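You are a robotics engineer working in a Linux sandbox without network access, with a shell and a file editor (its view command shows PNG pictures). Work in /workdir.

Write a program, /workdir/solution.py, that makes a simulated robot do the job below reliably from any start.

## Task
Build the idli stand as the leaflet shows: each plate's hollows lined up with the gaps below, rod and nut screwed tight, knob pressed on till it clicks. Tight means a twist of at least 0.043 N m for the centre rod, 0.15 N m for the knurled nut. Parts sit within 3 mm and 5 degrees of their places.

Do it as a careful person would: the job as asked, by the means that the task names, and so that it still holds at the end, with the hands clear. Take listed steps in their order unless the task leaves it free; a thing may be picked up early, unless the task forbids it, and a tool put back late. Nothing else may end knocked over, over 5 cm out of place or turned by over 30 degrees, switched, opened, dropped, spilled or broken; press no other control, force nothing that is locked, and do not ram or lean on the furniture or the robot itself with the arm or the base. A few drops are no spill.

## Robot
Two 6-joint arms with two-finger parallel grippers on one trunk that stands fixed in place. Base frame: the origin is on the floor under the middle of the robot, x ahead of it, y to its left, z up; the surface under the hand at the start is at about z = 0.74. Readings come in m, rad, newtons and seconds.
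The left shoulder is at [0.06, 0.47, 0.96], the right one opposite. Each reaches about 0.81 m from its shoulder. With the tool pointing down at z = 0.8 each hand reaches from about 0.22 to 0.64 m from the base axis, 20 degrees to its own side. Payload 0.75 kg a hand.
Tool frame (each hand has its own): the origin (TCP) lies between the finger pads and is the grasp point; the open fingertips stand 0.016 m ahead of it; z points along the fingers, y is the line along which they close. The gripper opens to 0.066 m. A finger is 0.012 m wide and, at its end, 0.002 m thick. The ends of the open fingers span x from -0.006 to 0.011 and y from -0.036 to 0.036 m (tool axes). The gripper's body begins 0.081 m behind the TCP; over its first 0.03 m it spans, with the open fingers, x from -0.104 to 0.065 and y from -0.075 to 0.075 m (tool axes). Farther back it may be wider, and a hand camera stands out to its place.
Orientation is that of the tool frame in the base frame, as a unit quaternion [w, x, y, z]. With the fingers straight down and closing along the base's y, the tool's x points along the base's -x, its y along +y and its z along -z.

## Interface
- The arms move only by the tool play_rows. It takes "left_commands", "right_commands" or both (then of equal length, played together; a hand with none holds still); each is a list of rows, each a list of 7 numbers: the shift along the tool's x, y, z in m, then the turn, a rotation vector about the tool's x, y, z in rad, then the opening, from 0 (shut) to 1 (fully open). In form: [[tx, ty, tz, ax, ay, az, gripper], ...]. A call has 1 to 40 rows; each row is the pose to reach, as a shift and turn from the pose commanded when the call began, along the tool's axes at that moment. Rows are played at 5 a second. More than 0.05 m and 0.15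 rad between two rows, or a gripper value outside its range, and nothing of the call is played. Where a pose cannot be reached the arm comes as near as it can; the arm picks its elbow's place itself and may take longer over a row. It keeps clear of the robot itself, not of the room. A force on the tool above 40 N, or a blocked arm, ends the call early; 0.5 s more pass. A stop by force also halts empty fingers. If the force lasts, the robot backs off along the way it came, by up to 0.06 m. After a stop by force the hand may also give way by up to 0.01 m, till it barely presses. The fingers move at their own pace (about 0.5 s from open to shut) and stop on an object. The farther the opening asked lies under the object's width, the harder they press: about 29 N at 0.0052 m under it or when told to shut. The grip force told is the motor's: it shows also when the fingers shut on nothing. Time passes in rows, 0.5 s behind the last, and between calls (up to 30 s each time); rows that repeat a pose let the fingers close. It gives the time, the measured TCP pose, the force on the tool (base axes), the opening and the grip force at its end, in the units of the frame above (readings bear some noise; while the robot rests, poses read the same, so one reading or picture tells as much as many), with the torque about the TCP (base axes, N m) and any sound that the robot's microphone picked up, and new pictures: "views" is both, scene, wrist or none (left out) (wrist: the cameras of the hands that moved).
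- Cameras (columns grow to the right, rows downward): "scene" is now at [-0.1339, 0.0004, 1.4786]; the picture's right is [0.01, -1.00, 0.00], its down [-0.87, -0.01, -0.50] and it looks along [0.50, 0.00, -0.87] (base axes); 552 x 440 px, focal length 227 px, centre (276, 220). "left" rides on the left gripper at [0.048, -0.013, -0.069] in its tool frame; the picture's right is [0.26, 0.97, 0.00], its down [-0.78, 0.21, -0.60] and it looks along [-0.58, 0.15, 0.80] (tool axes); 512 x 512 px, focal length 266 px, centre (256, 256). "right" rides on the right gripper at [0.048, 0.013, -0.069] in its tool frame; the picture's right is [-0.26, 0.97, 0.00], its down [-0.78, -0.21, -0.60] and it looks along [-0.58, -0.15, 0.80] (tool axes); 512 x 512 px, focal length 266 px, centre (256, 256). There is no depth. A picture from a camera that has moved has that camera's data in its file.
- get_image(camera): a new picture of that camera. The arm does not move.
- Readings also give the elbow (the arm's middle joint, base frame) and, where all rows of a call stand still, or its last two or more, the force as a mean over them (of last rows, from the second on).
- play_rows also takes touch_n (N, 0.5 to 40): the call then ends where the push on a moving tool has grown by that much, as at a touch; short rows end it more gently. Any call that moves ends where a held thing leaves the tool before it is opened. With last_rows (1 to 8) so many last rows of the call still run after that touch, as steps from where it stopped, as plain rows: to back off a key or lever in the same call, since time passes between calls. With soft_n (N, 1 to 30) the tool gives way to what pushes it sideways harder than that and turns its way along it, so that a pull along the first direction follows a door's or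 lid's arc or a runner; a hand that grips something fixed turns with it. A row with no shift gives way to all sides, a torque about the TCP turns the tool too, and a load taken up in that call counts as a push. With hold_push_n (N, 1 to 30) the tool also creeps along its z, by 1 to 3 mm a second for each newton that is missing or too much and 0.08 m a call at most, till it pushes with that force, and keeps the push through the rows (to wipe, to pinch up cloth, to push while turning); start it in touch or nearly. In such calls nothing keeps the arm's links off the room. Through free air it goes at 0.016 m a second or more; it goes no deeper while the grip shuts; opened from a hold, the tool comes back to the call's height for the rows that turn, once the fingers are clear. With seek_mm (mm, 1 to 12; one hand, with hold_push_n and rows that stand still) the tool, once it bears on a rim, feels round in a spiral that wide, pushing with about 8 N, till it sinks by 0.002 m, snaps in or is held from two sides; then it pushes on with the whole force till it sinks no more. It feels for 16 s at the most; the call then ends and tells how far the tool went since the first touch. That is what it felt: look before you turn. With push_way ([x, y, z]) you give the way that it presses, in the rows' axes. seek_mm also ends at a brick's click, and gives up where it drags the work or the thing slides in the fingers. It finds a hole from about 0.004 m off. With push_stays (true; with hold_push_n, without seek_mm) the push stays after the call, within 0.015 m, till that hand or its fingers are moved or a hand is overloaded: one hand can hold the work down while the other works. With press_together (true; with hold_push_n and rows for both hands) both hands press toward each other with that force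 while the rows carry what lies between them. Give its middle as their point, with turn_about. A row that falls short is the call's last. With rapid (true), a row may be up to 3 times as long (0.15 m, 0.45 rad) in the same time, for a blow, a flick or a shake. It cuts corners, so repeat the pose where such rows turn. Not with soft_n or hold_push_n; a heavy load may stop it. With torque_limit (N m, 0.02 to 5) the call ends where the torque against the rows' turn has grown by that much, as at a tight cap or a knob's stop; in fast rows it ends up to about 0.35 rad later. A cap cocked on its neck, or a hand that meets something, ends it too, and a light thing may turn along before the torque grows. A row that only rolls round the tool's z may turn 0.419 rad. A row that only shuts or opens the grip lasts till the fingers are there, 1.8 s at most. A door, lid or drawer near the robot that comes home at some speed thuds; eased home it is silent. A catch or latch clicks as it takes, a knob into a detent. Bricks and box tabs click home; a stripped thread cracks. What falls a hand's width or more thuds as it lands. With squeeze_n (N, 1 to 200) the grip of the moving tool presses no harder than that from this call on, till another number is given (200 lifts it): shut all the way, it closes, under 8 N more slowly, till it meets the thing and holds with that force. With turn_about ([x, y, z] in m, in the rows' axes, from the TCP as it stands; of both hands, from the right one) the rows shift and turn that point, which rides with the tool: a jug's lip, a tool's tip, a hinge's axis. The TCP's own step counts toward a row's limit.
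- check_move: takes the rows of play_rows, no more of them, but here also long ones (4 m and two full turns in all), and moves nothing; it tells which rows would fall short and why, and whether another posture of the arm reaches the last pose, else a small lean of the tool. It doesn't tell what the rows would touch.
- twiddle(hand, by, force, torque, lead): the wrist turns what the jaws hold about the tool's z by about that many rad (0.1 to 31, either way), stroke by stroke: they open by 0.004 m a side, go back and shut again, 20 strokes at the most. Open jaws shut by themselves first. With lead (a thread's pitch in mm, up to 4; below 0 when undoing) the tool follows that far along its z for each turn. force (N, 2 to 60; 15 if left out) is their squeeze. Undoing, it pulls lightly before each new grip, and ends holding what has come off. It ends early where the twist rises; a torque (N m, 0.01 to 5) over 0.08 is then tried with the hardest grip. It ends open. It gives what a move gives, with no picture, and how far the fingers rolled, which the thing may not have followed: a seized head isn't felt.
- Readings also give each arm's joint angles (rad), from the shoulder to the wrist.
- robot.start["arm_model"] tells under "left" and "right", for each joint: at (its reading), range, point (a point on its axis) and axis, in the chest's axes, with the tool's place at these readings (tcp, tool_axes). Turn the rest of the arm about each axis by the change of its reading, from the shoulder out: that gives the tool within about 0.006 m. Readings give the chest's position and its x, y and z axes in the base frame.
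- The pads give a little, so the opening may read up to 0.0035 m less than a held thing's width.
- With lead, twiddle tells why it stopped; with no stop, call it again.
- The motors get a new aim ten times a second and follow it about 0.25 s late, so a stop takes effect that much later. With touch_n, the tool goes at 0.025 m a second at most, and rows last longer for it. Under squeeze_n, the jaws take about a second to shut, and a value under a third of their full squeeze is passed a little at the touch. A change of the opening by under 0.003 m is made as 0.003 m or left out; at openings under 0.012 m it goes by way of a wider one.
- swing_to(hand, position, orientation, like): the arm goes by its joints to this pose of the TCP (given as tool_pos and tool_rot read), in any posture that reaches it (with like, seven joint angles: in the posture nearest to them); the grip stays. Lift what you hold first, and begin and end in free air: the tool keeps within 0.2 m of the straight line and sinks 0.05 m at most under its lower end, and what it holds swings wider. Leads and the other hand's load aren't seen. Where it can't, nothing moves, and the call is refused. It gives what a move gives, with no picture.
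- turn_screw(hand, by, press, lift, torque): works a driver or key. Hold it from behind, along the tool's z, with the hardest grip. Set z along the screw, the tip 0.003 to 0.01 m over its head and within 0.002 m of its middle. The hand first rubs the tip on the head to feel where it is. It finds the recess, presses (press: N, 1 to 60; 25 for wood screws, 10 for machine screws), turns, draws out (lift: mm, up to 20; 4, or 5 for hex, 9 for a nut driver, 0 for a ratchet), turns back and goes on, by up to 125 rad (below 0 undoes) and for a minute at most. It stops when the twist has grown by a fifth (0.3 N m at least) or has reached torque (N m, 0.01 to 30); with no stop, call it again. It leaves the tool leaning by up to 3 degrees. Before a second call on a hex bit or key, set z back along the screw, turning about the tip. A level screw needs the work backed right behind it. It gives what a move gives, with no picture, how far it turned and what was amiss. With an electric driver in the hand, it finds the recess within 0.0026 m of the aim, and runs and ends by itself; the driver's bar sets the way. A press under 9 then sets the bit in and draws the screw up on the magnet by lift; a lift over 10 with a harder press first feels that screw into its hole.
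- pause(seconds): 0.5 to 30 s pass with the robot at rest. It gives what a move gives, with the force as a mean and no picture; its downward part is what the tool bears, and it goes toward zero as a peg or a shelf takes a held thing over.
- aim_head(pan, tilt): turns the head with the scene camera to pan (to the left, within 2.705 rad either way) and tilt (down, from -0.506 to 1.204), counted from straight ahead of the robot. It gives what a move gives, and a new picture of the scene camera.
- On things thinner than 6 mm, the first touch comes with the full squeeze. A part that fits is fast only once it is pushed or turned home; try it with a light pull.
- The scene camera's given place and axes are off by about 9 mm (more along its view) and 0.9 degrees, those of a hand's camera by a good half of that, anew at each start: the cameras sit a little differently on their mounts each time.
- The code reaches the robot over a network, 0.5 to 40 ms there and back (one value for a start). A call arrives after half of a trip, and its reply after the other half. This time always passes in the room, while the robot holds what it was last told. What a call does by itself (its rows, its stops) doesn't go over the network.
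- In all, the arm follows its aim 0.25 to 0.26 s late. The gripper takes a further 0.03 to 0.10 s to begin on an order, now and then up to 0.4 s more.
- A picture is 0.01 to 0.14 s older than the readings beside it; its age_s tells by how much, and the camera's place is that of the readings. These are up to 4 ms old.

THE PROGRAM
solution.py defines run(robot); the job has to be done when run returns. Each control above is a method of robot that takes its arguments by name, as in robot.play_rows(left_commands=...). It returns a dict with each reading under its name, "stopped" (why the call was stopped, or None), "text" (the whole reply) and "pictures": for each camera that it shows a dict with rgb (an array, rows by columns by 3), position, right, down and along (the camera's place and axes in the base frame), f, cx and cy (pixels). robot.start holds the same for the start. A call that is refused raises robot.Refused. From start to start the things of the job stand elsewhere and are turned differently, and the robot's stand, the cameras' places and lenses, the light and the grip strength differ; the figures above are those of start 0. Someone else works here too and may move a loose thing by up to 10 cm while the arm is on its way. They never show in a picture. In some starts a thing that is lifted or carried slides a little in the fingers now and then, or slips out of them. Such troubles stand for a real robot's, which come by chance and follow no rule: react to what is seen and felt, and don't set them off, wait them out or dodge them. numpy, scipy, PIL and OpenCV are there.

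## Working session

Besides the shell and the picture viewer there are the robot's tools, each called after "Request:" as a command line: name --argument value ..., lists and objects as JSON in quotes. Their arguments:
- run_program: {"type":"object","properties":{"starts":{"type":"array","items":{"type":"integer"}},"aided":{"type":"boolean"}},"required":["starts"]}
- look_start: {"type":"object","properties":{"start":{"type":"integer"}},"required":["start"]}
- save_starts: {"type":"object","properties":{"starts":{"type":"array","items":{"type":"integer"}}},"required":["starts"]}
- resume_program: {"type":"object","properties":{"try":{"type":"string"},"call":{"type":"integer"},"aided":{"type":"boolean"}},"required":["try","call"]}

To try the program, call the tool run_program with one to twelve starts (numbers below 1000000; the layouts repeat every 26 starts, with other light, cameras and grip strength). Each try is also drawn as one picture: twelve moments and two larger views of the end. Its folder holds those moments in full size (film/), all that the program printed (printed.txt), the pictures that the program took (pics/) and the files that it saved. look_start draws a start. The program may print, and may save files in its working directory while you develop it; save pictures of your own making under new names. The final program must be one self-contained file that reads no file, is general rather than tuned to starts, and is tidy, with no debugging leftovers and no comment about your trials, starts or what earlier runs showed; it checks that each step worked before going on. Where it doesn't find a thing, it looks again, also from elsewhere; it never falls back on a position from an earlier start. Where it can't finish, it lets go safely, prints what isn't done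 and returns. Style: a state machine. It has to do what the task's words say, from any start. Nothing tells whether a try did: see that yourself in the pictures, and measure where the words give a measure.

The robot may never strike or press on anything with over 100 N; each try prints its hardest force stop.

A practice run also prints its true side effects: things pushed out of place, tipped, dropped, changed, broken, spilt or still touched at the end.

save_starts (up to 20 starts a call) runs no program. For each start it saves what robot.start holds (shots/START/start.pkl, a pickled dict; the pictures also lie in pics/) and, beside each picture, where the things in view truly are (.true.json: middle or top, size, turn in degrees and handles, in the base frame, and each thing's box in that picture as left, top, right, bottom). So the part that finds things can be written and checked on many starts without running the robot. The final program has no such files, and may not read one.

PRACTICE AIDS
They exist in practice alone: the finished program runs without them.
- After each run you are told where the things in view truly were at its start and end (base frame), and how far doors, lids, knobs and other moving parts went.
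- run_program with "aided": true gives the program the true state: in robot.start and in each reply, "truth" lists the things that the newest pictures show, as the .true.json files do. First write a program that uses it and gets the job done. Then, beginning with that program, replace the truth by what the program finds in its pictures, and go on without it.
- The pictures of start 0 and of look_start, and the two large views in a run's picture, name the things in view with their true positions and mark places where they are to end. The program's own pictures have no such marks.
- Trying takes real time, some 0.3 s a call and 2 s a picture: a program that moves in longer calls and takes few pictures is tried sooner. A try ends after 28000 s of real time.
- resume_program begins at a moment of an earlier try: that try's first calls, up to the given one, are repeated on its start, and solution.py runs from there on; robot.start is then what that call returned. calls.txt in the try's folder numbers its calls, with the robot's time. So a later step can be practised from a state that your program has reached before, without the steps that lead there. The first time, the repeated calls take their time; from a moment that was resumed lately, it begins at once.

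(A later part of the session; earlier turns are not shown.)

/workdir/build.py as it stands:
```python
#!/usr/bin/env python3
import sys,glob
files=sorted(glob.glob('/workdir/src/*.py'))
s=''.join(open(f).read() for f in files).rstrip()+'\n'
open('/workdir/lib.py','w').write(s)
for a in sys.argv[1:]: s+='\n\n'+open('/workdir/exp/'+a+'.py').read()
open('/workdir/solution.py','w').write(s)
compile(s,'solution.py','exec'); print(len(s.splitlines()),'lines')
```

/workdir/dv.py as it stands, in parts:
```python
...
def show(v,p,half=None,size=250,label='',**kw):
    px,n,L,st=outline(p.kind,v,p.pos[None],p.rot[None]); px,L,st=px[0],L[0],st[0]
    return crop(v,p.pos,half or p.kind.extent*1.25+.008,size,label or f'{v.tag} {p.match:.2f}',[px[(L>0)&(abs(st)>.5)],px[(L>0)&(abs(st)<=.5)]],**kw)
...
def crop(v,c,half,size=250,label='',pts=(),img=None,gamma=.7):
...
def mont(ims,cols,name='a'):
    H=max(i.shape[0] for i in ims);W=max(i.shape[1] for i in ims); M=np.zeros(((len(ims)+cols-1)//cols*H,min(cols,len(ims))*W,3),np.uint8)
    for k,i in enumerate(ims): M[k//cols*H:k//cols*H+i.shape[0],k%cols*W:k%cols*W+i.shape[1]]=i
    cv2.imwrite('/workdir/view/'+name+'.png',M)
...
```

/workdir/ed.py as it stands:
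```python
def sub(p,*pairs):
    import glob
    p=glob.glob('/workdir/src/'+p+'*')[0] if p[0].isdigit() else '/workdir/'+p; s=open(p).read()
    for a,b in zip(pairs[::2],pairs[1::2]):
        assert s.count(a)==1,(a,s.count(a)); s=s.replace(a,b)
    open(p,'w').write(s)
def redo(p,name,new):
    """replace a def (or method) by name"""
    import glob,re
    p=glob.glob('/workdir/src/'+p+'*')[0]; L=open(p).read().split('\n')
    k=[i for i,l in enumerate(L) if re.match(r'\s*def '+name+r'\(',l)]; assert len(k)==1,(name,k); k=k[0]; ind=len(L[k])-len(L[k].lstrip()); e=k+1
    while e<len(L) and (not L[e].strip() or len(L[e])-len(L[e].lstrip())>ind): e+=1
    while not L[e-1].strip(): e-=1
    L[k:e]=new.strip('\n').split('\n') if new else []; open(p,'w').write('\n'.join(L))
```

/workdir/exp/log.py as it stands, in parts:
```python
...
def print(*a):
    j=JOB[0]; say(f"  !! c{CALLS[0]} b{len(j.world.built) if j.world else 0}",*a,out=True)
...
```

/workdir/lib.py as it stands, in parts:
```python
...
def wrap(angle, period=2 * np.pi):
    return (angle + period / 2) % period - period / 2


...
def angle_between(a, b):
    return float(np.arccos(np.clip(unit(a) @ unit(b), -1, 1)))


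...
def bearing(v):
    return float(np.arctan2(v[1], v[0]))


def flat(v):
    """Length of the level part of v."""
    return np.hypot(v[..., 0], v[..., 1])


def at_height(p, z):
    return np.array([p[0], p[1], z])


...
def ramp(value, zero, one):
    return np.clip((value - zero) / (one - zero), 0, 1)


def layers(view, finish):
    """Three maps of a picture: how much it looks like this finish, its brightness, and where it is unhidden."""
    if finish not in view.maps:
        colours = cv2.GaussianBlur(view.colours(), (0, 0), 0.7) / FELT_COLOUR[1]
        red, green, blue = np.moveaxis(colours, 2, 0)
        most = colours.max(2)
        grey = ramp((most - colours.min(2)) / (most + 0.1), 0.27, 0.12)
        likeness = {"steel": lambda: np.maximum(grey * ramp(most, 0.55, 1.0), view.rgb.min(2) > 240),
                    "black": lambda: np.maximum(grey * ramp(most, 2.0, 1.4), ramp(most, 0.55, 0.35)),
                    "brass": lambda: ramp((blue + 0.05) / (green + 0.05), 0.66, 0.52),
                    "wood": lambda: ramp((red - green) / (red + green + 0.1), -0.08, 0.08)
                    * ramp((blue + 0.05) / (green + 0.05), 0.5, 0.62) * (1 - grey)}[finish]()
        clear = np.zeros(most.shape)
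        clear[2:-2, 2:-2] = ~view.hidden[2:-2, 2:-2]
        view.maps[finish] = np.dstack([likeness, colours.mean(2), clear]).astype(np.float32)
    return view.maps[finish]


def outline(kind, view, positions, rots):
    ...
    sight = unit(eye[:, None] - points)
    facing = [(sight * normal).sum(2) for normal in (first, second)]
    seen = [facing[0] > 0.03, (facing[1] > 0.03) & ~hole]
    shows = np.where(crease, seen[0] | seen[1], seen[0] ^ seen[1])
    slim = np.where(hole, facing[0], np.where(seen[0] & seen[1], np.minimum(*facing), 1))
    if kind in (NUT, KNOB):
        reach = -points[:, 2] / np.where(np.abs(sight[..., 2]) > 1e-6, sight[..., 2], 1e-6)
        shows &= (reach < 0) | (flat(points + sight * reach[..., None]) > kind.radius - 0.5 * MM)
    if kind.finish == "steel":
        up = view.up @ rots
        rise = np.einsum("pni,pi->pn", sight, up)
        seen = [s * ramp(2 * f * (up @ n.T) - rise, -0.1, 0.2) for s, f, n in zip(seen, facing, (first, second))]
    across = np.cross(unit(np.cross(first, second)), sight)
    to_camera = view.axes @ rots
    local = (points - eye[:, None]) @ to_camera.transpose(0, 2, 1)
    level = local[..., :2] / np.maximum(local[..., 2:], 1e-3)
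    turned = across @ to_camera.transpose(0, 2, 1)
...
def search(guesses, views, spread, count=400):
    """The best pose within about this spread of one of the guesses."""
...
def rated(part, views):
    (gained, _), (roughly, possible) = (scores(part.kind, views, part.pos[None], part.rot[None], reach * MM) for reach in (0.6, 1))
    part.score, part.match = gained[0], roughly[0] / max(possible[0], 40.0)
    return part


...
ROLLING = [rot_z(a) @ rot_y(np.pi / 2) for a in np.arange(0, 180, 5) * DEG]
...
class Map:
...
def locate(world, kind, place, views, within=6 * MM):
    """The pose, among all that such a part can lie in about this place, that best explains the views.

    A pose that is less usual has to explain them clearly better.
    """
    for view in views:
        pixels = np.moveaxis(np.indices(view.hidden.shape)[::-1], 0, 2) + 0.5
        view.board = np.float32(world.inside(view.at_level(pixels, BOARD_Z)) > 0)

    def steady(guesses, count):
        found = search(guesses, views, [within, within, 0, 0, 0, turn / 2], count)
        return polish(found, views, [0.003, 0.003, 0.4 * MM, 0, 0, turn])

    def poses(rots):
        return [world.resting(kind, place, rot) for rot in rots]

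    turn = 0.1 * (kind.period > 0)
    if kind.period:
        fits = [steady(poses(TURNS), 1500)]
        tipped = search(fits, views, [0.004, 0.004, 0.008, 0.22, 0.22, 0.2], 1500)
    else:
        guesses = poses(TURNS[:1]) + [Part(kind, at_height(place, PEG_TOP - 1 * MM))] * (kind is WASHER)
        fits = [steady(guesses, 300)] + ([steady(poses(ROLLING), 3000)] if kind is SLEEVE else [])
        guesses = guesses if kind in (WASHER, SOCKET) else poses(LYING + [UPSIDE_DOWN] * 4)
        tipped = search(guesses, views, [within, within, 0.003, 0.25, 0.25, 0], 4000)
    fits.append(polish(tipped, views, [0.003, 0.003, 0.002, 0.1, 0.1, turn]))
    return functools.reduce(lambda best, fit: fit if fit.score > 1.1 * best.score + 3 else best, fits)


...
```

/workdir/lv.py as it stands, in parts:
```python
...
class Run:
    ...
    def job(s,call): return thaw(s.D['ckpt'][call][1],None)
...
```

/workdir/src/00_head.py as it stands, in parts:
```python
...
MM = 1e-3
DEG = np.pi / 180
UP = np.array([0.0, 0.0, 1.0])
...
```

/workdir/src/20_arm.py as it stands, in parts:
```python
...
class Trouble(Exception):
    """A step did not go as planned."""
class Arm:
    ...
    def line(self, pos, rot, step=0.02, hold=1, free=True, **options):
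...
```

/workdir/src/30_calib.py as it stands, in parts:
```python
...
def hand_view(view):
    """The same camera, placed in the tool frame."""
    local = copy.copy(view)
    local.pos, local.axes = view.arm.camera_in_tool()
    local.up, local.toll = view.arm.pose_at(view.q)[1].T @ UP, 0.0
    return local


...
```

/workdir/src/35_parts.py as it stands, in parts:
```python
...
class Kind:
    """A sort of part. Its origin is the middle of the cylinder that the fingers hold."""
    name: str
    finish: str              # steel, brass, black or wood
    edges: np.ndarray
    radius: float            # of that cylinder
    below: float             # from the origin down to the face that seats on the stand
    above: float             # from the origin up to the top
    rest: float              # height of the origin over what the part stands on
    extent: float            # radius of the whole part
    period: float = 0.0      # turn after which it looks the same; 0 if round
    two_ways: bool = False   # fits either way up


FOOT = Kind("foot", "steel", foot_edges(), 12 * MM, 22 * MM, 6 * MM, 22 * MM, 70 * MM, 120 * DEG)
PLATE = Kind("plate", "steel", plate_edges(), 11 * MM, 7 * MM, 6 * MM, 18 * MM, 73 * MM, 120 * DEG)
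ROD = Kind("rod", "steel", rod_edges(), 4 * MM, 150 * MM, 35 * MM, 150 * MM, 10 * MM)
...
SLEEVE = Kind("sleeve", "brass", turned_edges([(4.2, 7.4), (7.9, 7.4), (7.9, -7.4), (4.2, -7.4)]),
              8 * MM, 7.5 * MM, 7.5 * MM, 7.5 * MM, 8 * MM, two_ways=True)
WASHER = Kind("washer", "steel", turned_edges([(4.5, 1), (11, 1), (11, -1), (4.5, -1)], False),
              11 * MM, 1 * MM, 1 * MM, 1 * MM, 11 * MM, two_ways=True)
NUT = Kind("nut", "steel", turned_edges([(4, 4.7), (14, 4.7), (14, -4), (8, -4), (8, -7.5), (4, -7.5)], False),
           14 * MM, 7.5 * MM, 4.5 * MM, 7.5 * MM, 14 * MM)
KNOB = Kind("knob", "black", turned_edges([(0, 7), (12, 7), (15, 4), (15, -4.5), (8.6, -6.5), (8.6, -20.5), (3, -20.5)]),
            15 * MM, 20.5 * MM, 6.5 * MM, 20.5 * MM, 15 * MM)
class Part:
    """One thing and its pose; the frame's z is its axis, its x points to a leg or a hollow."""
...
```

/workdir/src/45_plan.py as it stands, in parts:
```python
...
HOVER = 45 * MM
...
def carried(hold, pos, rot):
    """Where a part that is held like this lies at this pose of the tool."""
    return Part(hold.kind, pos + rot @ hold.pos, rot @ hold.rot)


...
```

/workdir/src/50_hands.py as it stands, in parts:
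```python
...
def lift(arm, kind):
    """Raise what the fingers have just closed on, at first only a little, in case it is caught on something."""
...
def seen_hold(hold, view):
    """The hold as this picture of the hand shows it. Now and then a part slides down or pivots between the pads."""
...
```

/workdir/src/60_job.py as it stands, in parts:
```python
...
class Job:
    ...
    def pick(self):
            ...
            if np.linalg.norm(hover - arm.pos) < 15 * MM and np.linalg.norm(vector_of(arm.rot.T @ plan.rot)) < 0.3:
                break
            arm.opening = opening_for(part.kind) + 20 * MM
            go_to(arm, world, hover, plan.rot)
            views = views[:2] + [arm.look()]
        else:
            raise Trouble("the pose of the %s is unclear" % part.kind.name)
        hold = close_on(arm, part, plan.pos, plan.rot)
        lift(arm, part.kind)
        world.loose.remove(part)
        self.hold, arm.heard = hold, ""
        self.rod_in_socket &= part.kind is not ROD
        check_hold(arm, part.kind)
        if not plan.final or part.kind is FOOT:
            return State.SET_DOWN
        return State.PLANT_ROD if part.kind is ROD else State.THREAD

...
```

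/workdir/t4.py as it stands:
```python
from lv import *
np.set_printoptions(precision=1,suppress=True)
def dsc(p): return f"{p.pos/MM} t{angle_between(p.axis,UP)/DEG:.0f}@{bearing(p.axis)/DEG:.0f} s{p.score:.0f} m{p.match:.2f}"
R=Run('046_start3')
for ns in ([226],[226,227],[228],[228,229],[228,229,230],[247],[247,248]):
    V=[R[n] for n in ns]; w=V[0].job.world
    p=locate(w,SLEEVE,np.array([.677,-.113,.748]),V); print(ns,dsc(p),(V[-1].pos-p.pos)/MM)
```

```bash
cd /workdir && python3 - <<'E'
from ed import *
redo('50','lift','''def tug(arm, kind):
    """Raise the part that the fingers have closed on just a little; it may be caught on something."""
    pos = arm.pos
    arm.line(pos + 14 * MM * UP, arm.rot, step=0.005, free=False)
    if arm.pos[2] - pos[2] < 4 * MM:
        raise Trouble("the %s doesn't come free" % kind.name)
''')
sub('60','''        lift(arm, part.kind)
''','''        tug(arm, part.kind)
''','''        self.rod_in_socket &= part.kind is not ROD
''','''        self.rod_in_socket &= part.kind is not ROD
        arm.line(plan.pos + HOVER * UP, plan.rot, step=0.01)
''')
E
./build.py; cat > rs.py <<'E'
import numpy as np,collections,sys
G=collections.defaultdict(list)
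for f in sys.argv[1:]:
  for l in open(f):
    w=l.split()
    if len(w)==11: G[tuple(w[2:5])].append((w[0],w[1],*map(float,w[5:])))
    else: print(l[:150].strip())
for k,v in sorted(G.items()):
    a=np.array([x[2:] for x in v]); te=np.abs(np.minimum(a[:,5],180-a[:,5])-np.minimum(a[:,4],180-a[:,4]))
    print(*k,len(v),'match min %.2f med %.2f | absent max %.2f | err med %.1f max %.1f | dy %.1f | tilt %.0f'%(a[:,0].min(),np.median(a[:,0]),np.nanmax(np.r_[a[:,1],-9]),np.nanmedian(a[:,2]),np.nanmax(a[:,2]),np.nanmax(np.abs(a[:,3])),np.nanmax(te)),
      [x[:2]+(x[2],x[4],x[5],x[6],x[7]) for x,t in zip(v,te) if x[2]<.2 or x[4]>3 or t>15 or abs(x[5])>3][:4],[x[:2]+(x[3],) for x in v if x[3]>.1][:3])
E
sleep 100; python3 rs.py reg1.txt reg2.txt 2>&1 | cut -c1-420
```

```text
2123 lines
L foot 1 11 match min 0.53 med 0.66 | absent max 0.00 | err med 3.5 max 8.6 | dy 1.0 | tilt 1 [('046_start25', '31', 0.53, 5.3, -0.1, 0.0, 1.0), ('046_start20', '25', 0.64, 3.5, 0.2, 0.0, 0.0), ('046_start13', '28', 0.66, 8.6, -0.3, 0.0, 0.0), ('045_start9', '28', 0.67, 6.3, -0.1, 0.0, 0.0)] []
L foot 2 11 match min 0.75 med 0.79 | absent max -9.00 | err med 3.6 max 8.7 | dy 0.9 | tilt 0 [('046_start25', '32', 0.76, 5.4, 0.0, 0.0, 0.0), ('046_start20', '26', 0.75, 3.6, 0.1, 0.0, 0.0), ('046_start13', '29', 0.79, 8.7, -0.3, 0.0, 0.0), ('045_start9', '29', 0.86, 6.3, -0.1, 0.0, 0.0)] []
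L knob 1 10 match min 0.21 med 0.51 | absent max 0.00 | err med 4.1 max 12.6 | dy 0.0 | tilt 21 [('045_start16', '101', 0.51, 4.1, 0.0, 180.0, 177.0), ('045_start16', '105', 0.21, 12.6, 0.0, 90.0, 87.0), ('045_start16', '123', 0.34, 10.5, 0.0, 90.0, 111.0), ('046_start13', '114', 0.66, 9.1, 0.0, 0.0, 0.0)] []
L knob 2 9 match min 0.28 med 0.44 | absent max -9.00 | err med 4.1 max 11.9 | dy 0.0 | tilt 2 [('045_start16', '102', 0.44, 4.6, 0.0, 180.0, 178.0), ('045_start16', '124', 0.28, 11.9, 0.0, 90.0, 90.0), ('046_start13', '115', 0.4, 8.7, 0.0, 0.0, 0.0), ('045_start9', '100', 0.5, 6.3, 0.0, 0.0, 0.0)] []
L nut 1 10 match min 0.37 med 0.82 | absent max 0.05 | err med 5.1 max 7.8 | dy 0.0 | tilt 1 [('046_start25', '149', 0.97, 5.9, 0.0, 0.0, 0.0), ('045_start16', '90', 0.97, 4.0, 0.0, 0.0, 0.0), ('045_start16', '95', 0.93, 5.8, 0.0, 0.0, 0.0), ('046_start13', '109', 0.72, 7.6, 0.0, 0.0, 0.0)] []
L nut 2 10 match min 0.42 med 0.76 | absent max -9.00 | err med 5.2 max 7.8 | dy 0.0 | tilt 2 [('046_start25', '150', 0.75, 5.9, 0.0, 0.0, 0.0), ('045_start16', '91', 0.85, 4.6, 0.0, 0.0, 0.0), ('045_start16', '96', 0.89, 6.0, 0.0, 0.0, 0.0), ('046_start13', '110', 0.69, 7.8, 0.0, 0.0, 0.0)] []
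L plate 1 51 match min 0.24 med 0.48 | absent max 0.10 | err med 4.1 max 11.7 | dy 1.7 | tilt 1 [('046_start25', '42', 0.49, 7.2, -1.7, 11.0, 11.0), ('046_start25', '56', 0.36, 7.2, -0.2, 0.0, 0.0), ('046_start25', '66', 0.31, 7.0, -0.4, 0.0, 0.0), ('046_start25', '75', 0.44, 4.6, -0.2, 0.0, 0.0)] []
L plate 2 51 match min 0.18 med 0.45 | absent max -9.00 | err med 4.2 max 11.6 | dy 1.8 | tilt 1 [('046_start25', '43', 0.36, 7.2, -1.8, 11.0, 11.0), ('046_start25', '57', 0.44, 7.3, -0.1, 0.0, 0.0), ('046_start25', '67', 0.41, 6.9, -0.4, 0.0, 0.0), ('046_start25', '76', 0.6, 4.6, -0.3, 0.0, 0.0)] []
L rod 1 10 match min 0.54 med 0.61 | absent max -0.19 | err med 3.6 max 9.7 | dy 0.0 | tilt 0 [('046_start25', '35', 0.64, 5.3, 0.0, 0.0, 0.0), ('046_start20', '29', 0.59, 3.9, 0.0, 0.0, 0.0), ('046_start13', '32', 0.56, 9.7, 0.0, 0.0, 0.0), ('045_start9', '33', 0.54, 5.2, 0.0, 0.0, 0.0)] []
L sleeve 1 73 match min -0.14 med 0.64 | absent max 0.43 | err med 3.9 max 74.4 | dy 0.0 | tilt 83 [('046_start25', '28', 0.63, 5.1, 0.0, 0.0, 0.0), ('046_start25', '47', 0.59, 5.6, 0.0, 0.0, 178.0), ('046_start25', '51', 0.63, 6.3, 0.0, 0.0, 0.0), ('046_start25', '61', 0.57, 4.7, 0.0, 0.0, 176.0)] [('046_start3', '204', 0.17), ('046_start3', '207', 0.17), ('046_start3', '226', 0.21)]
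L sleeve 2 85 match min 0.38 med 0.67 | absent max -9.00 | err med 3.4 max 10.3 | dy 0.0 | tilt 90 [('046_start3', '108', 0.64, 0.8, 0.0, 0.0, 90.0), ('046_start25', '29', 0.69, 5.0, 0.0, 0.0, 0.0), ('046_start25', '48', 0.62, 5.9, 0.0, 0.0, 0.0), ('046_start25', '49', 0.72, 5.9, 0.0, 0.0, 0.0)] []
L washer 1 9 match min 0.12 med 0.89 | absent max 0.00 | err med 4.2 max 8.5 | dy 0.0 | tilt 0 [('046_start25', '144', 0.86, 5.7, 0.0, 0.0, 0.0), ('045_start16', '86', 0.91, 4.2, 0.0, 0.0, 0.0), ('046_start13', '86', 0.3, 8.5, 0.0, 0.0, 0.0), ('045_start9', '89', 0.94, 5.5, 0.0, 0.0, 0.0)] []
L washer 2 9 match min 0.08 med 0.82 | absent max -9.00 | err med 4.4 max 8.5 | dy 0.0 | tilt 0 [('046_start25', '145', 0.67, 5.6, 0.0, 0.0, 0.0), ('045_start16', '87', 0.82, 4.4, 0.0, 0.0, 0.0), ('046_start13', '87', 0.08, 8.5, 0.0, 0.0, 0.0), ('045_start9', '90', 0.9, 5.6, 0.0, 0.0, 0.0)] []
S foot inspe 20 match min 0.65 med 0.77 | absent max -0.02 | err med 3.5 max 8.9 | dy 0.9 | tilt 0 [('046_start25', '34', 0.76, 5.6, 0.0, 0.0, 0.0), ('046_start25', '41', 0.66, 5.3, -0.5, 0.0, 0.0), ('046_start20', '28', 0.81, 3.2, -0.6, 0.0, 0.0), ('046_start20', '36', 0.8, 3.7, -0.2, 0.0, 0.0)] []
S foot pick 5 match min 0.60 med 0.83 | absent max -0.11 | err med 3.6 max 5.9 | dy 0.8 | tilt 0 [('045_start9', '32', 0.84, 5.7, 0.2, 0.0, 0.0), ('045_start7', '33', 0.6, 5.9, -0.3, 0.0, 0.0), ('046_start14', '36', 0.74, 3.6, -0.4, 0.0, 0.0)] []
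S foot screw 11 match min 0.64 med 0.77 | absent max -0.08 | err med 3.7 max 8.8 | dy 1.1 | tilt 0 [('046_start25', '39', 0.66, 5.3, 0.3, 0.0, 0.0), ('046_start20', '33', 0.78, 4.0, -0.0, 0.0, 0.0), ('046_start13', '36', 0.68, 8.8, -0.6, 0.0, 0.0), ('045_start9', '37', 0.75, 6.3, 0.1, 0.0, 0.0)] []
S foot tight 11 match min 0.59 med 0.73 | absent max -0.07 | err med 3.6 max 7.9 | dy 1.0 | tilt 0 [('046_start25', '40', 0.59, 5.1, -0.1, 0.0, 0.0), ('045_start16', '34', 0.73, 3.2, -0.4, 0.0, 0.0), ('046_start20', '34', 0.75, 3.4, -0.0, 0.0, 0.0), ('046_start20', '35', 0.73, 4.0, -0.0, 0.0, 0.0)] []
S plate align 13 match min 0.29 med 0.40 | absent max -0.02 | err med 1.5 max 10.0 | dy 1.2 | tilt 0 [('046_start13', '68', 0.41, 10.0, -0.4, 0.0, 0.0), ('046_start13', '69', 0.33, 9.3, -0.6, 0.0, 0.0), ('045_start7', '38', 0.57, 5.7, -1.2, 0.0, 0.0)] []
S plate inspe 141 match min 0.37 med 0.53 | absent max 0.01 | err med 3.8 max 10.6 | dy 1.3 | tilt 0 [('046_start25', '45', 0.47, 4.7, 0.0, 0.0, 0.0), ('046_start25', '54', 0.43, 4.7, -0.0, 0.0, 0.0), ('046_start25', '59', 0.42, 5.4, -0.5, 0.0, 0.0), ('046_start25', '64', 0.42, 4.5, -0.3, 0.0, 0.0)] []
S plate pick 68 match min 0.30 med 0.51 | absent max -0.01 | err med 3.7 max 10.1 | dy 1.3 | tilt 0 [('046_start25', '46', 0.42, 5.5, 0.1, 0.0, 0.0), ('046_start25', '50', 0.44, 4.5, -0.0, 0.0, 0.0), ('046_start25', '55', 0.45, 5.9, 0.1, 0.0, 0.0), ('046_start25', '60', 0.44, 4.9, -0.6, 0.0, 0.0)] []
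S plate press 2 match min 0.56 med 0.64 | absent max -0.03 | err med 2.8 max 2.9 | dy 0.5 | tilt 0 [] []
S plate screw 5 match min 0.48 med 0.59 | absent max -0.03 | err med 2.6 max 5.2 | dy 0.6 | tilt 0 [('046_start25', '153', 0.48, 5.1, -0.6, 0.0, 0.0), ('045_start9', '97', 0.59, 5.2, -0.2, 0.0, 0.0)] []
```

```bash
cd /workdir && python3 - <<'E'
import numpy as np
for f in ('reg1.txt','reg2.txt'):
  for l in open(f):
    w=l.split(); m,em,e,dy,tt,t=map(float,w[5:])
    if w[2]=='L' and (m<.25 or em>.08 or abs(min(t,180-t)-min(tt,180-tt))>12): print(l.strip())
E
grep -n -A1 "pic 8[67] \|pic 10[78] " runs/046_start13/log.txt | cut -c1-140| head -8;  grep -n -A1 "pic 10[678] " runs/046_start3/log.txt | cut -c1-140; sed -n 40,80p dv.py
```

```text
046_start3 108 L sleeve 2 0.64 nan 0.8 0.0 0 90
046_start3 204 L sleeve 1 0.56 0.17 0.6 0.0 90 90
046_start3 207 L sleeve 1 0.57 0.17 0.7 0.0 90 90
046_start3 226 L sleeve 1 0.61 0.21 0.5 0.0 90 90
046_start3 229 L sleeve 1 0.61 0.18 0.6 0.0 90 90
046_start3 247 L sleeve 1 0.60 0.11 0.3 0.0 90 90
046_start25 51 L sleeve 1 0.63 0.35 6.3 0.0 0 0
046_start1 62 L plate 1 0.58 0.10 2.8 0.9 0 0
045_start16 105 L knob 1 0.21 -0.22 12.6 0.0 90 87
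045_start16 123 L knob 1 0.34 -0.22 10.5 0.0 90 111
046_start20 59 L sleeve 1 -0.14 -0.15 74.4 0.0 0 97
046_start20 77 L sleeve 1 0.68 0.43 3.3 0.0 0 0
046_start13 48 L plate 2 0.18 nan 11.6 -0.1 0 0
046_start13 87 L washer 2 0.08 nan 8.5 0.0 0 0
045_start7 74 L plate 1 0.24 -0.40 4.7 -0.9 0 0
045_start7 88 L washer 1 0.12 0.00 7.9 0.0 0 0
045_start7 89 L washer 2 0.08 nan 7.7 0.0 0 0
046_start14 80 L washer 1 0.19 0.00 4.0 0.0 0 0
046_start14 81 L washer 2 0.18 nan 3.9 0.0 0 0
392:    pic 86 r
393-    saw washer [503.5 -35.5 763.1] y-0 m0.26  ERR [ 8.5 -0.5] tt0 z[0.762, 0.764]
394:    pic 87 r
395-    saw washer [503.5 -35.5 763.4] y-0 m0.11  ERR [ 8.5 -0.5] tt0 z[0.762, 0.764]
--
435:    pic 107 r
436-    found knob [347.1  79.2 772.7] y-0 m0.36
--
393:    pic 106 l
394-    stand plate [429.1 147.  881.6] y117 m0.31  ERR [ 0.1 -0. ] dy0 tt0 z[0.863, 0.887] mis-0.2
395:    pic 107 l
396-    saw sleeve [315.6   5.1 747.4] y0 m0.15  ERR [-0.4  0.1] tt0 z[0.74, 0.755]
397:    pic 108 l
398-    saw sleeve [315.5   5.2 750. ] y-180 t179@32 m0.42  ERR [-0.5  0.2] tt0 z[0.74, 0.755]
    cv2.putText(im,label,(3,12),0,.45,(0,255,255),1)
    return im
def top(v,c,hw,px,grid=5,label=''): return rect(v,c,np.array([0,-1.,0]),np.array([1.,0,0]),hw,hw,px,grid,label)
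def side(v,c,hw,hh,px,grid=5,label=''):
    d=unit(at_height(np.array(c)-v.pos,0)); return rect(v,c,np.cross(d,UP),UP,hw,hh,px,grid,label)
def crop(v,c,half,size=250,label='',pts=(),img=None,gamma=.7):
    u=v.project(np.array(c,float)); h=half*v.f/((np.array(c)-v.pos)@v.axes[2]); k=size/2/h
    src=(255*np.clip(v.colours()/230.,0,1)**gamma) if img is None else img
    M=np.array([[k,0,size/2-k*(u[0]-.5)-.5],[0,k,size/2-k*(u[1]-.5)-.5]])
    im=np.clip(cv2.warpAffine(src.astype(np.float32),M,(size,size),flags=cv2.INTER_CUBIC),0,255).astype(np.uint8)
    im=(np.dstack([im]*3) if im.ndim==2 else im[...,::-1]).copy()
    for P,col in zip(pts,[(0,0,255),(0,255,255),(255,0,0),(255,0,255)]):
        P=np.asarray(P)
        if not len(P): continue
        for p in ((v.project(P) if P.shape[-1]==3 else P)-u)*k+size/2: cv2.circle(im,(int(p[0]*4-2),int(p[1]*4-2)),3,col,-1,cv2.LINE_AA,2)
    cv2.putText(im,label,(3,12),0,.42,(0,255,255),1); return im
def mont(ims,cols,name='a'):
    H=max(i.shape[0] for i in ims);W=max(i.shape[1] for i in ims); M=np.zeros(((len(ims)+cols-1)//cols*H,min(cols,len(ims))*W,3),np.uint8)
    for k,i in enumerate(ims): M[k//cols*H:k//cols*H+i.shape[0],k%cols*W:k%cols*W+i.shape[1]]=i
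    cv2.imwrite('/workdir/view/'+name+'.png',M)
def plot(series,W=380,H=300,label='',lim=None):
    im=np.full((H,W,3),255,np.uint8); P=np.concatenate([np.c_[x,y] for x,y in series]); lo,hi=(P.min(0),P.max(0)) if lim is None else map(np.array,lim); sp=hi-lo+1e-9
    for (x,y),col in zip(series,[(255,0,0),(0,0,255),(0,150,0),(0,0,0),(200,0,200),(0,150,200)]*9):
        u=(np.c_[x,y]-lo)/sp*[W-30,-(H-40)]+[20,H-15]; u=u.astype(np.int32); cv2.polylines(im,[u],False,col,1)
        for p in u: cv2.circle(im,tuple(map(int,p)),1,col,-1)
    cv2.putText(im,f'{label} x[{lo[0]:.3g},{hi[0]:.3g}] y[{lo[1]:.3g},{hi[1]:.3g}]',(3,12),0,.42,(0,0,0),1); return im
def gauge(D):
    """maps true points to the calibrated frame"""
    from alltruth import things
    b=[t for t in things(D['s']%26) if 'board' in t['name']][0]; y=(b['yaw']+90)*DEG
    return lambda p: at_height(D['board'],0)+rot_z(D['board'][2]-y)@(np.array(p)-at_height(b['centre'],0))
RUNS=['024_start27','024_start28','024_start33','024_start37','024_start48','024_start49','022_start32','022_start35']
def truepart(D,t,g=None):
    g=g or gauge(D); k=[k for n,k in KN.items() if n in t['name']][0]; p=at_height(g(t['centre']),t['foot_top_z'][1]-k.above); y=t['yaw']*DEG+D['board'][2]
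    if k is FOOT: p=p+.0135*heading(y+np.pi/2)
    if k is ROD: k=SOCKET; p[2]=.761
    if t['tilt']: p[2]=t['centre'][2]+.006*(k is PLATE)
    return Part(k,p,rot_z(y+np.pi/2*(k is PLATE)-np.pi/2*(k is FOOT)))
```

```bash
cd /workdir && cat > t5.py <<'E'
from lv import *
ims=[]
for run,ns in (('046_start13',[86,87]),('045_start7',[88,89]),('046_start14',[80,81]),('046_start3',[107,108]),('046_start13',[47,48])):
    R=Run(run); V=[R[n] for n in ns]; p=V[0].job.plan.part
    s=locate(V[0].job.world,p.kind,p.pos,V)
    for v in V: rated(s,[v]); ims+=[show(v,s,size=200),crop(v,s.pos,s.kind.extent*1.25+.008,200,img=255*layers(v,s.kind.finish)[...,0])]
mont(ims,4)
E
OMP_NUM_THREADS=1 python3 t5.py
```

```text
(no output)
```

View /workdir/view/a.png

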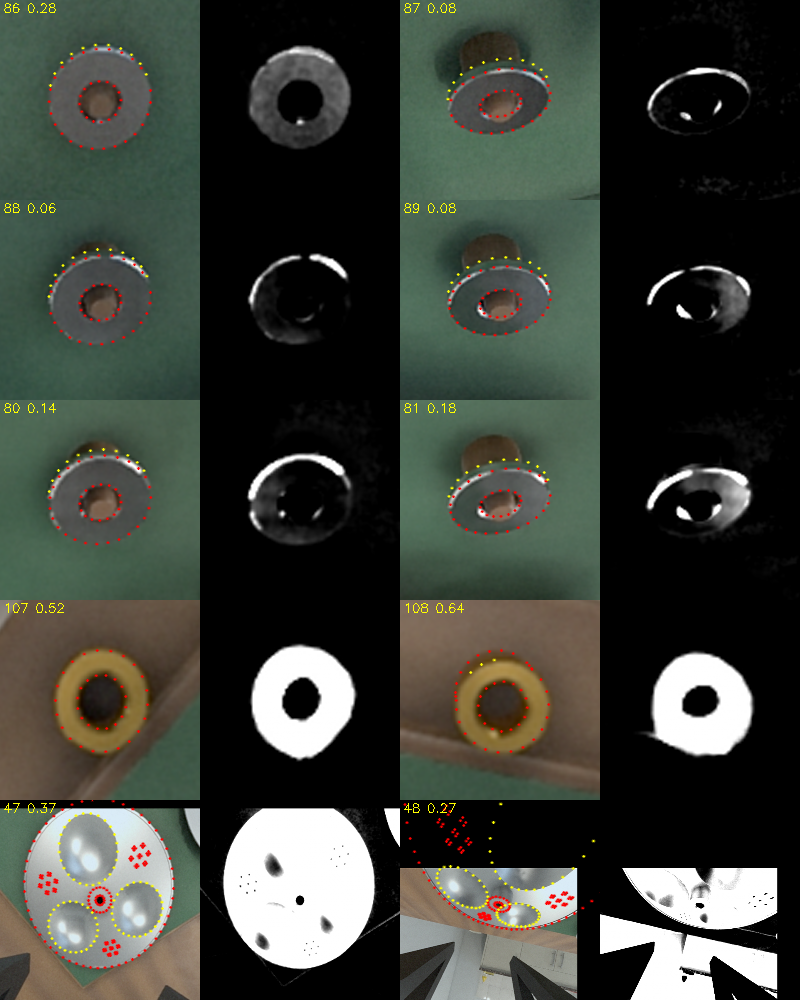

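```bash
cd /workdir && python3 - <<'E'
from ed import *
sub('37','''                    "black": lambda''','''                    "dull steel": lambda: np.maximum(grey * ramp(most, 0.25, 0.45), view.rgb.min(2) > 240),
                    "black": lambda''','''    if kind.finish == "steel":''','''    if "steel" in kind.finish:''')
sub('35','Kind("washer", "steel"','Kind("washer", "dull steel"','# steel, brass, black or wood','# steel, dull steel, brass, black or wood')
E
./build.py; cat > t6.py <<'E'
from lv import *
def dsc(p): return f"{(p.pos/MM).round(1)} t{angle_between(p.axis,UP)/DEG:.0f}@{bearing(p.axis)/DEG:.0f} s{p.score:.0f} m{p.match:.2f}"
for run,ns in (('046_start13',[86,87]),('045_start7',[88,89]),('046_start14',[80,81])):
    R=Run(run); V=[R[n] for n in ns]; p=V[0].job.plan.part
    s=locate(V[0].job.world,p.kind,p.pos,V); print(run,dsc(s),[round(rated(s,[v]).match,2) for v in V],[dsc(locate(V[0].job.world,k,p.pos,V)) for k in (NUT,KNOB)])
R=Run('046_start3'); V=[R[n] for n in (107,108)]; p=V[1].job.plan.part; print(dsc(p))
_p=polish
def polish(*a):
    r=_p(*a); print('   ',dsc(r),end=''); return r
for _ in range(5): print('->',dsc(locate(V[0].job.world,SLEEVE,p.pos,V)))
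E
OMP_NUM_THREADS=1 python3 t6.py
```

```text
2124 lines
046_start13 [503.5 -35.5 763.4] t0@-98 s110 m0.75 [np.float64(0.81), np.float64(0.69)] ['[505.2 -34.4 759.3] t39@46 s1 m0.10', '[501.5 -34.4 754.5] t165@84 s-21 m0.04']
045_start7 [ 440.  -240.9  763. ] t0@-91 s91 m0.61 [np.float64(0.72), np.float64(0.5)] ['[ 440.1 -239.9  759.2] t134@-118 s-2 m0.06', '[ 439.3 -243.5  755.9] t162@66 s-24 m0.00']
046_start14 [ 438.5 -186.8  763.1] t0@-88 s74 m0.61 [np.float64(0.67), np.float64(0.53)] ['[ 439.1 -182.3  758.6] t34@98 s-3 m0.04', '[ 438.3 -190.   756.4] t163@81 s-24 m0.02']
[315.6   5.1 747.4] t0@129 s0 m0.15
-> [316.    5.7 750.5] t173@44 s47 m0.58
-> [315.7   5.2 749. ] t179@37 s48 m0.57
-> [315.7   5.2 748.8] t179@15 s47 m0.57
-> [315.5   5.2 750. ] t179@46 s53 m0.60
-> [315.6   5.1 749.7] t179@-7 s53 m0.60
```

```bash
cd /workdir && sed -i 's/^for run,ns in (.*/for run,ns in ():/; s/^for _ in range(5)/G["polish"]=polish\nfor _ in range(8)/' t6.py && OMP_NUM_THREADS=1 python3 t6.py
```

```text
[315.6   5.1 747.4] t0@129 s0 m0.15
    [315.7   5.2 747.5] t0@-147 s37 m0.51    [316.5   5.1 751.9] t90@85 s43 m0.56    [315.4   5.  751.7] t179@-0 s67 m0.63-> [315.4   5.  751.7] t179@-0 s67 m0.63
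    [315.7   5.2 747.5] t0@-145 s37 m0.51    [316.4   5.7 747.8] t90@-0 s43 m0.54    [315.6   5.1 749.8] t179@14 s54 m0.60-> [315.6   5.1 749.8] t179@14 s54 m0.60
    [315.7   5.2 747.5] t0@-149 s37 m0.51    [316.5   5.  751.9] t90@85 s43 m0.55    [315.5   5.2 750. ] t179@62 s55 m0.60-> [315.5   5.2 750. ] t179@62 s55 m0.60
    [315.7   5.2 747.5] t0@-147 s37 m0.51    [315.8   5.2 752. ] t90@85 s39 m0.59    [315.6   5.1 749.6] t179@-17 s52 m0.59-> [315.6   5.1 749.6] t179@-17 s52 m0.59
    [315.7   5.2 747.5] t0@-147 s37 m0.51    [316.4   5.  751.9] t90@85 s44 m0.56    [315.7   5.1 749.6] t179@-16 s53 m0.59-> [315.7   5.1 749.6] t179@-16 s53 m0.59
    [315.7   5.2 747.5] t0@-145 s37 m0.51    [316.4   5.  751.9] t90@85 s44 m0.56    [315.6   5.2 749.7] t179@21 s53 m0.59-> [315.6   5.2 749.7] t179@21 s53 m0.59
    [315.7   5.2 747.5] t0@-148 s37 m0.51    [316.4   5.  751.9] t90@85 s44 m0.56    [315.7   5.1 749.2] t179@-13 s50 m0.58-> [316.4   5.  751.9] t90@85 s44 m0.56
    [315.7   5.2 747.5] t0@-148 s37 m0.51    [316.4   5.  751.9] t90@85 s43 m0.56    [315.5   5.2 750.1] t179@53 s54 m0.60-> [315.5   5.2 750.1] t179@53 s54 m0.60
```

```bash
cd /workdir && python3 - <<'E'
from ed import *
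sub('38','''        return polish(found, views, [0.003, 0.003, 0.4 * MM, 0, 0, turn])

    def poses''','''        found = polish(found, views, [0.003, 0.003, 0.4 * MM, 0, 0, turn])
        found.score = search([found], views, [0.001, 0.001, 0.004, 0, 0, 0], 100).score    # blur makes things look nearer
        return found

    def poses''','''        fits = [steady(guesses, 300)] + ([steady(poses(ROLLING), 3000)] if kind is SLEEVE else [])
''','''        rolling = [Part(kind, guesses[0].pos, rot) for rot in ROLLING]
        fits = [steady(guesses, 300)] + ([steady(rolling, 3000)] if kind is SLEEVE else [])
''')
E
./build.py; OMP_NUM_THREADS=1 python3 t6.py | tail -3; OMP_NUM_THREADS=1 python3 t4.py
cat > regh.py <<'E'
# regression of seen_hold: python3 regh.py RUN...
from lv import *
for run in sys.argv[1:]:
    R=Run(run); off=np.zeros(3)
    for n,e in enumerate(R.E):
        if e['state'] not in ('thread','set_down','plant_rod'): continue
        v=R[n]; j=v.job; h=j.hold; k=h.kind
        if k is ROD or k is FOOT: continue
        r=seen_hold(h,v); p=carried(r,*v.tool)
        T=[t for t in e['truth'] if k.name in t['name']]; rod=[t for t in e['truth'] if t['name']=='centre rod']
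        if not T or not rod or not j.plan.final: continue
        t=min(T,key=lambda t:np.linalg.norm(t['centre']-p.pos)); off=at_height(j.world.built[0].pos-rod[0]['centre'],0)
        d=p.pos-off-t['centre']; 
        if k in (PLATE,NUT,KNOB): d=d+p.axis*{PLATE:-.006,NUT:-.0015,KNOB:-.007}[k]
        print(run,n,k.name,'%.2f'%r.match,'%.1f'%(flat(d)/MM),'%.0f'%(wrap(p.yaw/DEG-t['yaw']-90,120) if k is PLATE else 0),t['tilt'],'%.0f'%(min(angle_between(p.axis,UP),angle_between(p.axis,-UP))/DEG),flush=True)
E
(OMP_NUM_THREADS=1 python3 regh.py 046_start3 046_start25 046_start19 046_start1 045_start16 045_start8 046_start5 046_start15 > regh1.txt 2>&1 &) ; (OMP_NUM_THREADS=1 python3 regh.py 046_start20 046_start13 045_start9 045_start7 046_start14 045_start20 046_start10 046_start17 > regh2.txt 2>&1 &); sleep 240; pgrep -f regh; cat regh?.txt | awk '$4<.3 || $5>2.2 || $6>3 || $6<-3'; cat regh?.txt | wc -l
```

```text
2127 lines
    [315.7   5.2 747.5] t0@-146 s37 m0.51    [315.8   5.6 747.4] t90@5 s28 m0.51    [315.7   5.1 749.3] t179@-22 s50 m0.58-> [315.7   5.2 747.5] t0@-146 s77 m0.51
    [315.7   5.2 747.5] t0@-146 s36 m0.51    [316.5   5.7 747.4] t90@-0 s43 m0.54    [315.6   5.2 749.4] t179@31 s51 m0.59-> [315.7   5.2 747.5] t0@-146 s77 m0.51
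    [315.7   5.2 747.5] t0@-147 s37 m0.51    [316.5   5.7 747.4] t90@-0 s43 m0.54    [315.6   5.1 749.6] t179@-1 s52 m0.59-> [315.7   5.2 747.5] t0@-147 s77 m0.51
[226] [ 675.9 -113.1  747.4] t90@5 s26 m0.56 [-103.7  -50.3   95.7]
[226, 227] [ 676.3 -112.7  747.3] t90@0 s52 m0.53 [-124.8   35.8  110. ]
[228] [ 676.4 -113.   747.4] t90@5 s15 m0.32 [-392.1  189.2  300.2]
[228, 229] [ 676.  -113.1  747.4] t90@5 s42 m0.54 [-100.4  -52.7   97.1]
[228, 229, 230] [ 676.1 -112.9  747.4] t90@0 s64 m0.53 [-125.9    5.7  112.1]
[247] [ 676.3 -112.8  747.4] t90@0 s29 m0.61 [-104.5  -50.4   98. ]
[247, 248] [ 676.4 -112.7  747.3] t90@0 s54 m0.55 [-123.9   35.7  110.8]
046_start25 146 washer 0.18 0.3 0 7 1
046_start1 103 nut 0.00 3.5 0 3 0
046_start1 104 nut 0.00 3.4 0 3 0
046_start1 105 nut 0.00 3.9 0 3 1
045_start16 92 nut 0.74 8.7 0 3 0
045_start8 88 washer 0.23 0.8 0 11 0
045_start8 92 nut 0.26 0.9 0 1 2
046_start15 140 washer 0.18 0.3 0 7 0
046_start20 84 plate 0.29 0.8 -0 0 0
046_start20 103 washer 0.19 0.4 0 10 0
046_start13 49 plate 0.11 1.8 1 0 1
046_start13 88 washer 0.15 2.1 0 7 0
045_start7 66 plate 0.67 2.4 -1 0 0
045_start7 81 plate 0.21 0.8 -1 0 1
045_start7 90 washer 0.26 1.6 0 3 1
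045_start20 102 washer 0.16 1.3 0 14 0
046_start17 100 washer 0.21 0.3 0 3 1
209
```

```bash
cd /workdir && grep -n "def hand_view" -A14 src/30_calib.py; cat > t7.py <<'E'
from lv import *
ims=[]
for run,n in (('046_start1',103),('046_start1',106),('045_start16',92),('046_start13',49),('046_start13',88),('045_start20',102)):
    R=Run(run); v=R[n]; h=v.job.hold; r=seen_hold(h,v); hv=hand_view(v); print(run,n,h.pos/MM,r.pos/MM,v.gap)
    half=max(h.kind.extent*1.2,.028)
    ims+=[show(hv,r,half,size=230),crop(hv,r.pos,half,230,img=255*layers(hv,r.kind.finish)[...,0]*layers(hv,r.kind.finish)[...,2])]
mont(ims,4)
E
OMP_NUM_THREADS=1 python3 t7.py; sed -n 440,480p runs/046_start1/log.txt | cut -c1-160
```

```text
71:def hand_view(view):
72-    """The same camera, placed in the tool frame."""
73-    local = copy.copy(view)
74-    local.pos, local.axes = view.arm.camera_in_tool()
75-    local.up, local.toll = view.arm.pose_at(view.q)[1].T @ UP, 0.0
76-    return local
77-
78-
79-def finger_mask(view, gap=FULL_OPENING):
80-    """The pixels that the fingers cover."""
81-    mask = np.zeros(view.rgb.shape[:2], np.uint8)
82-    for side in (-1, 1):
83-        corners = (np.vstack([FINGER_TIP, FINGER_TIP + FINGER_BACK * 0.092]) - [0, (FULL_OPENING - gap) / 2, 0]) * [1, side, 1]
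84-        cv2.fillConvexPoly(mask, cv2.convexHull(hand_view(view).project(corners).astype(np.int32)), 1)
85-    return ndimage.binary_dilation(mask, iterations=5)
046_start1 103 [ 7.65 -0.   14.49] [ 7.65 -0.   14.49] 0.026
046_start1 106 [ 7.65 -0.   14.49] [ 7.65 -0.   14.49] 0.026
045_start16 92 [ 6.98 -0.   11.99] [3.98 0.33 9.37] 0.0262
046_start13 49 [ 6.05  0.   13.51] [ 6.66 -0.04 13.59] 0.0211
046_start13 88 [ 3.91  0.   11.35] [ 4.   0.  11.4] 0.0203
045_start20 102 [ 4.32  0.   12.23] [ 3.74 -0.01 11.95] 0.0201
    pic 100 r
    stand plate [433.3  94.4 908.6] y10 m0.54  ERR [-1.7  1.4] dy0 tt0 z[0.891, 0.915] mis0.0
1406s call 770 CHOOSE built 13
    plan right nut [ 622.5 -112.5  751.8] y23 t114@176 m0.35 pitch -1.30 cost 5.0 
1406s call 770 PICK built 13
    pic 101 r
    saw nut [ 627.  -111.7  751. ] y-2 t50@2 m0.71  ERR [1.  2.3] tt48 z[0.733, 0.771]
    pic 102 r
    saw nut [ 626.  -112.3  752.6] y-2 t49@2 m0.48  ERR [0.  1.7] tt48 z[0.733, 0.771]
    settle [-0.9 -0.5 -1.6] 0.1deg
    settle [-1.6 -1.4 -2.8] 0.2deg
    grip 0 z769.0 F[-12.5  -7.7   2.8] Tz0.06 gap26.2 fg33.2
1432s call 790 THREAD built 13
    travel miss [-2.1  6.3 -1.1]
    pic 103 r
    hold [ 7.6 -0.  14.5] by [0. 0. 0.] [0. 0. 0.] m0.00  ERR [-5.   0.5] tt3 z[0.977, 0.992]
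    lower z981.7 True [-0.9 -0.  -2.8] 987:-8/-3 979:-3/-4
    lower z968.7 False [0.7 0.7 6.8] 981:5/2 976:3/4 976:3/2 975:6/6
    lower z968.7 False [0.7 0.1 6.7] 975:7/6
    lower z968.7 False [-0.1 -0.9  6.8] 976:7/5 975:9/6
    lower z968.7 False [ 1.  -0.6  6.9] 976:7/6
    pic 104 r
    hold [ 7.6 -0.  14.5] by [0. 0. 0.] [0. 0. 0.] m0.00  ERR [-4.9  0.3] tt3 z[0.977, 0.991]
    lower z981.7 True [ 0.3 -0.6 -1.2] 989:-4/-4 983:-1/2 981:-0/2
    lower z968.7 False [0.1 1.  6.7] 976:-2/2 976:3/4 976:6/5 976:8/4 975:9/6
    lower z968.7 False [0.5 0.1 6.7] 976:7/5 975:9/6
    lower z968.7 False [ 0.4 -0.4  6.7] 975:7/7
    lower z968.7 False [1.  1.2 6.7] 976:7/5 975:9/6
    travel miss [-0.7  0.5 -6.3]
    pic 105 r
    hold [ 7.6 -0.  14.5] by [0. 0. 0.] [0. 0. 0.] m0.00  ERR [-5.5  0.7] tt3 z[0.975, 0.989]
    lower z981.7 True [-0.7 -0.3  0.3] 988:-2/3 982:-1/2
    lower z968.7 False [0.3 0.  6.5] 979:0/3 977:1/2 975:1/4 975:3/7
    lower z968.7 False [0.6 1.9 6.7] 976:6/5 975:8/10
    lower z968.7 False [1.2 1.3 6.6] 975:7/6
    lower z968.7 False [1.9 0.7 6.6] 975:7/6
    travel miss [-0.3 -0.3 -6.2]
    pic 106 r
    hold [14.  -0.3 18.6] by [ 6.4 -0.3  4.1] [  0.5 -12.9  -0. ] m0.47  ERR [-3.1  1.1] tt3 z[0.975, 0.99]
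    lower z991.7 True [-0.6  0.5 -3.6] 988:-4/1
    lower z978.7 True [ 0.8  0.  -1.7] 984:-1/-2 979:-2/0 977:-0/1
```

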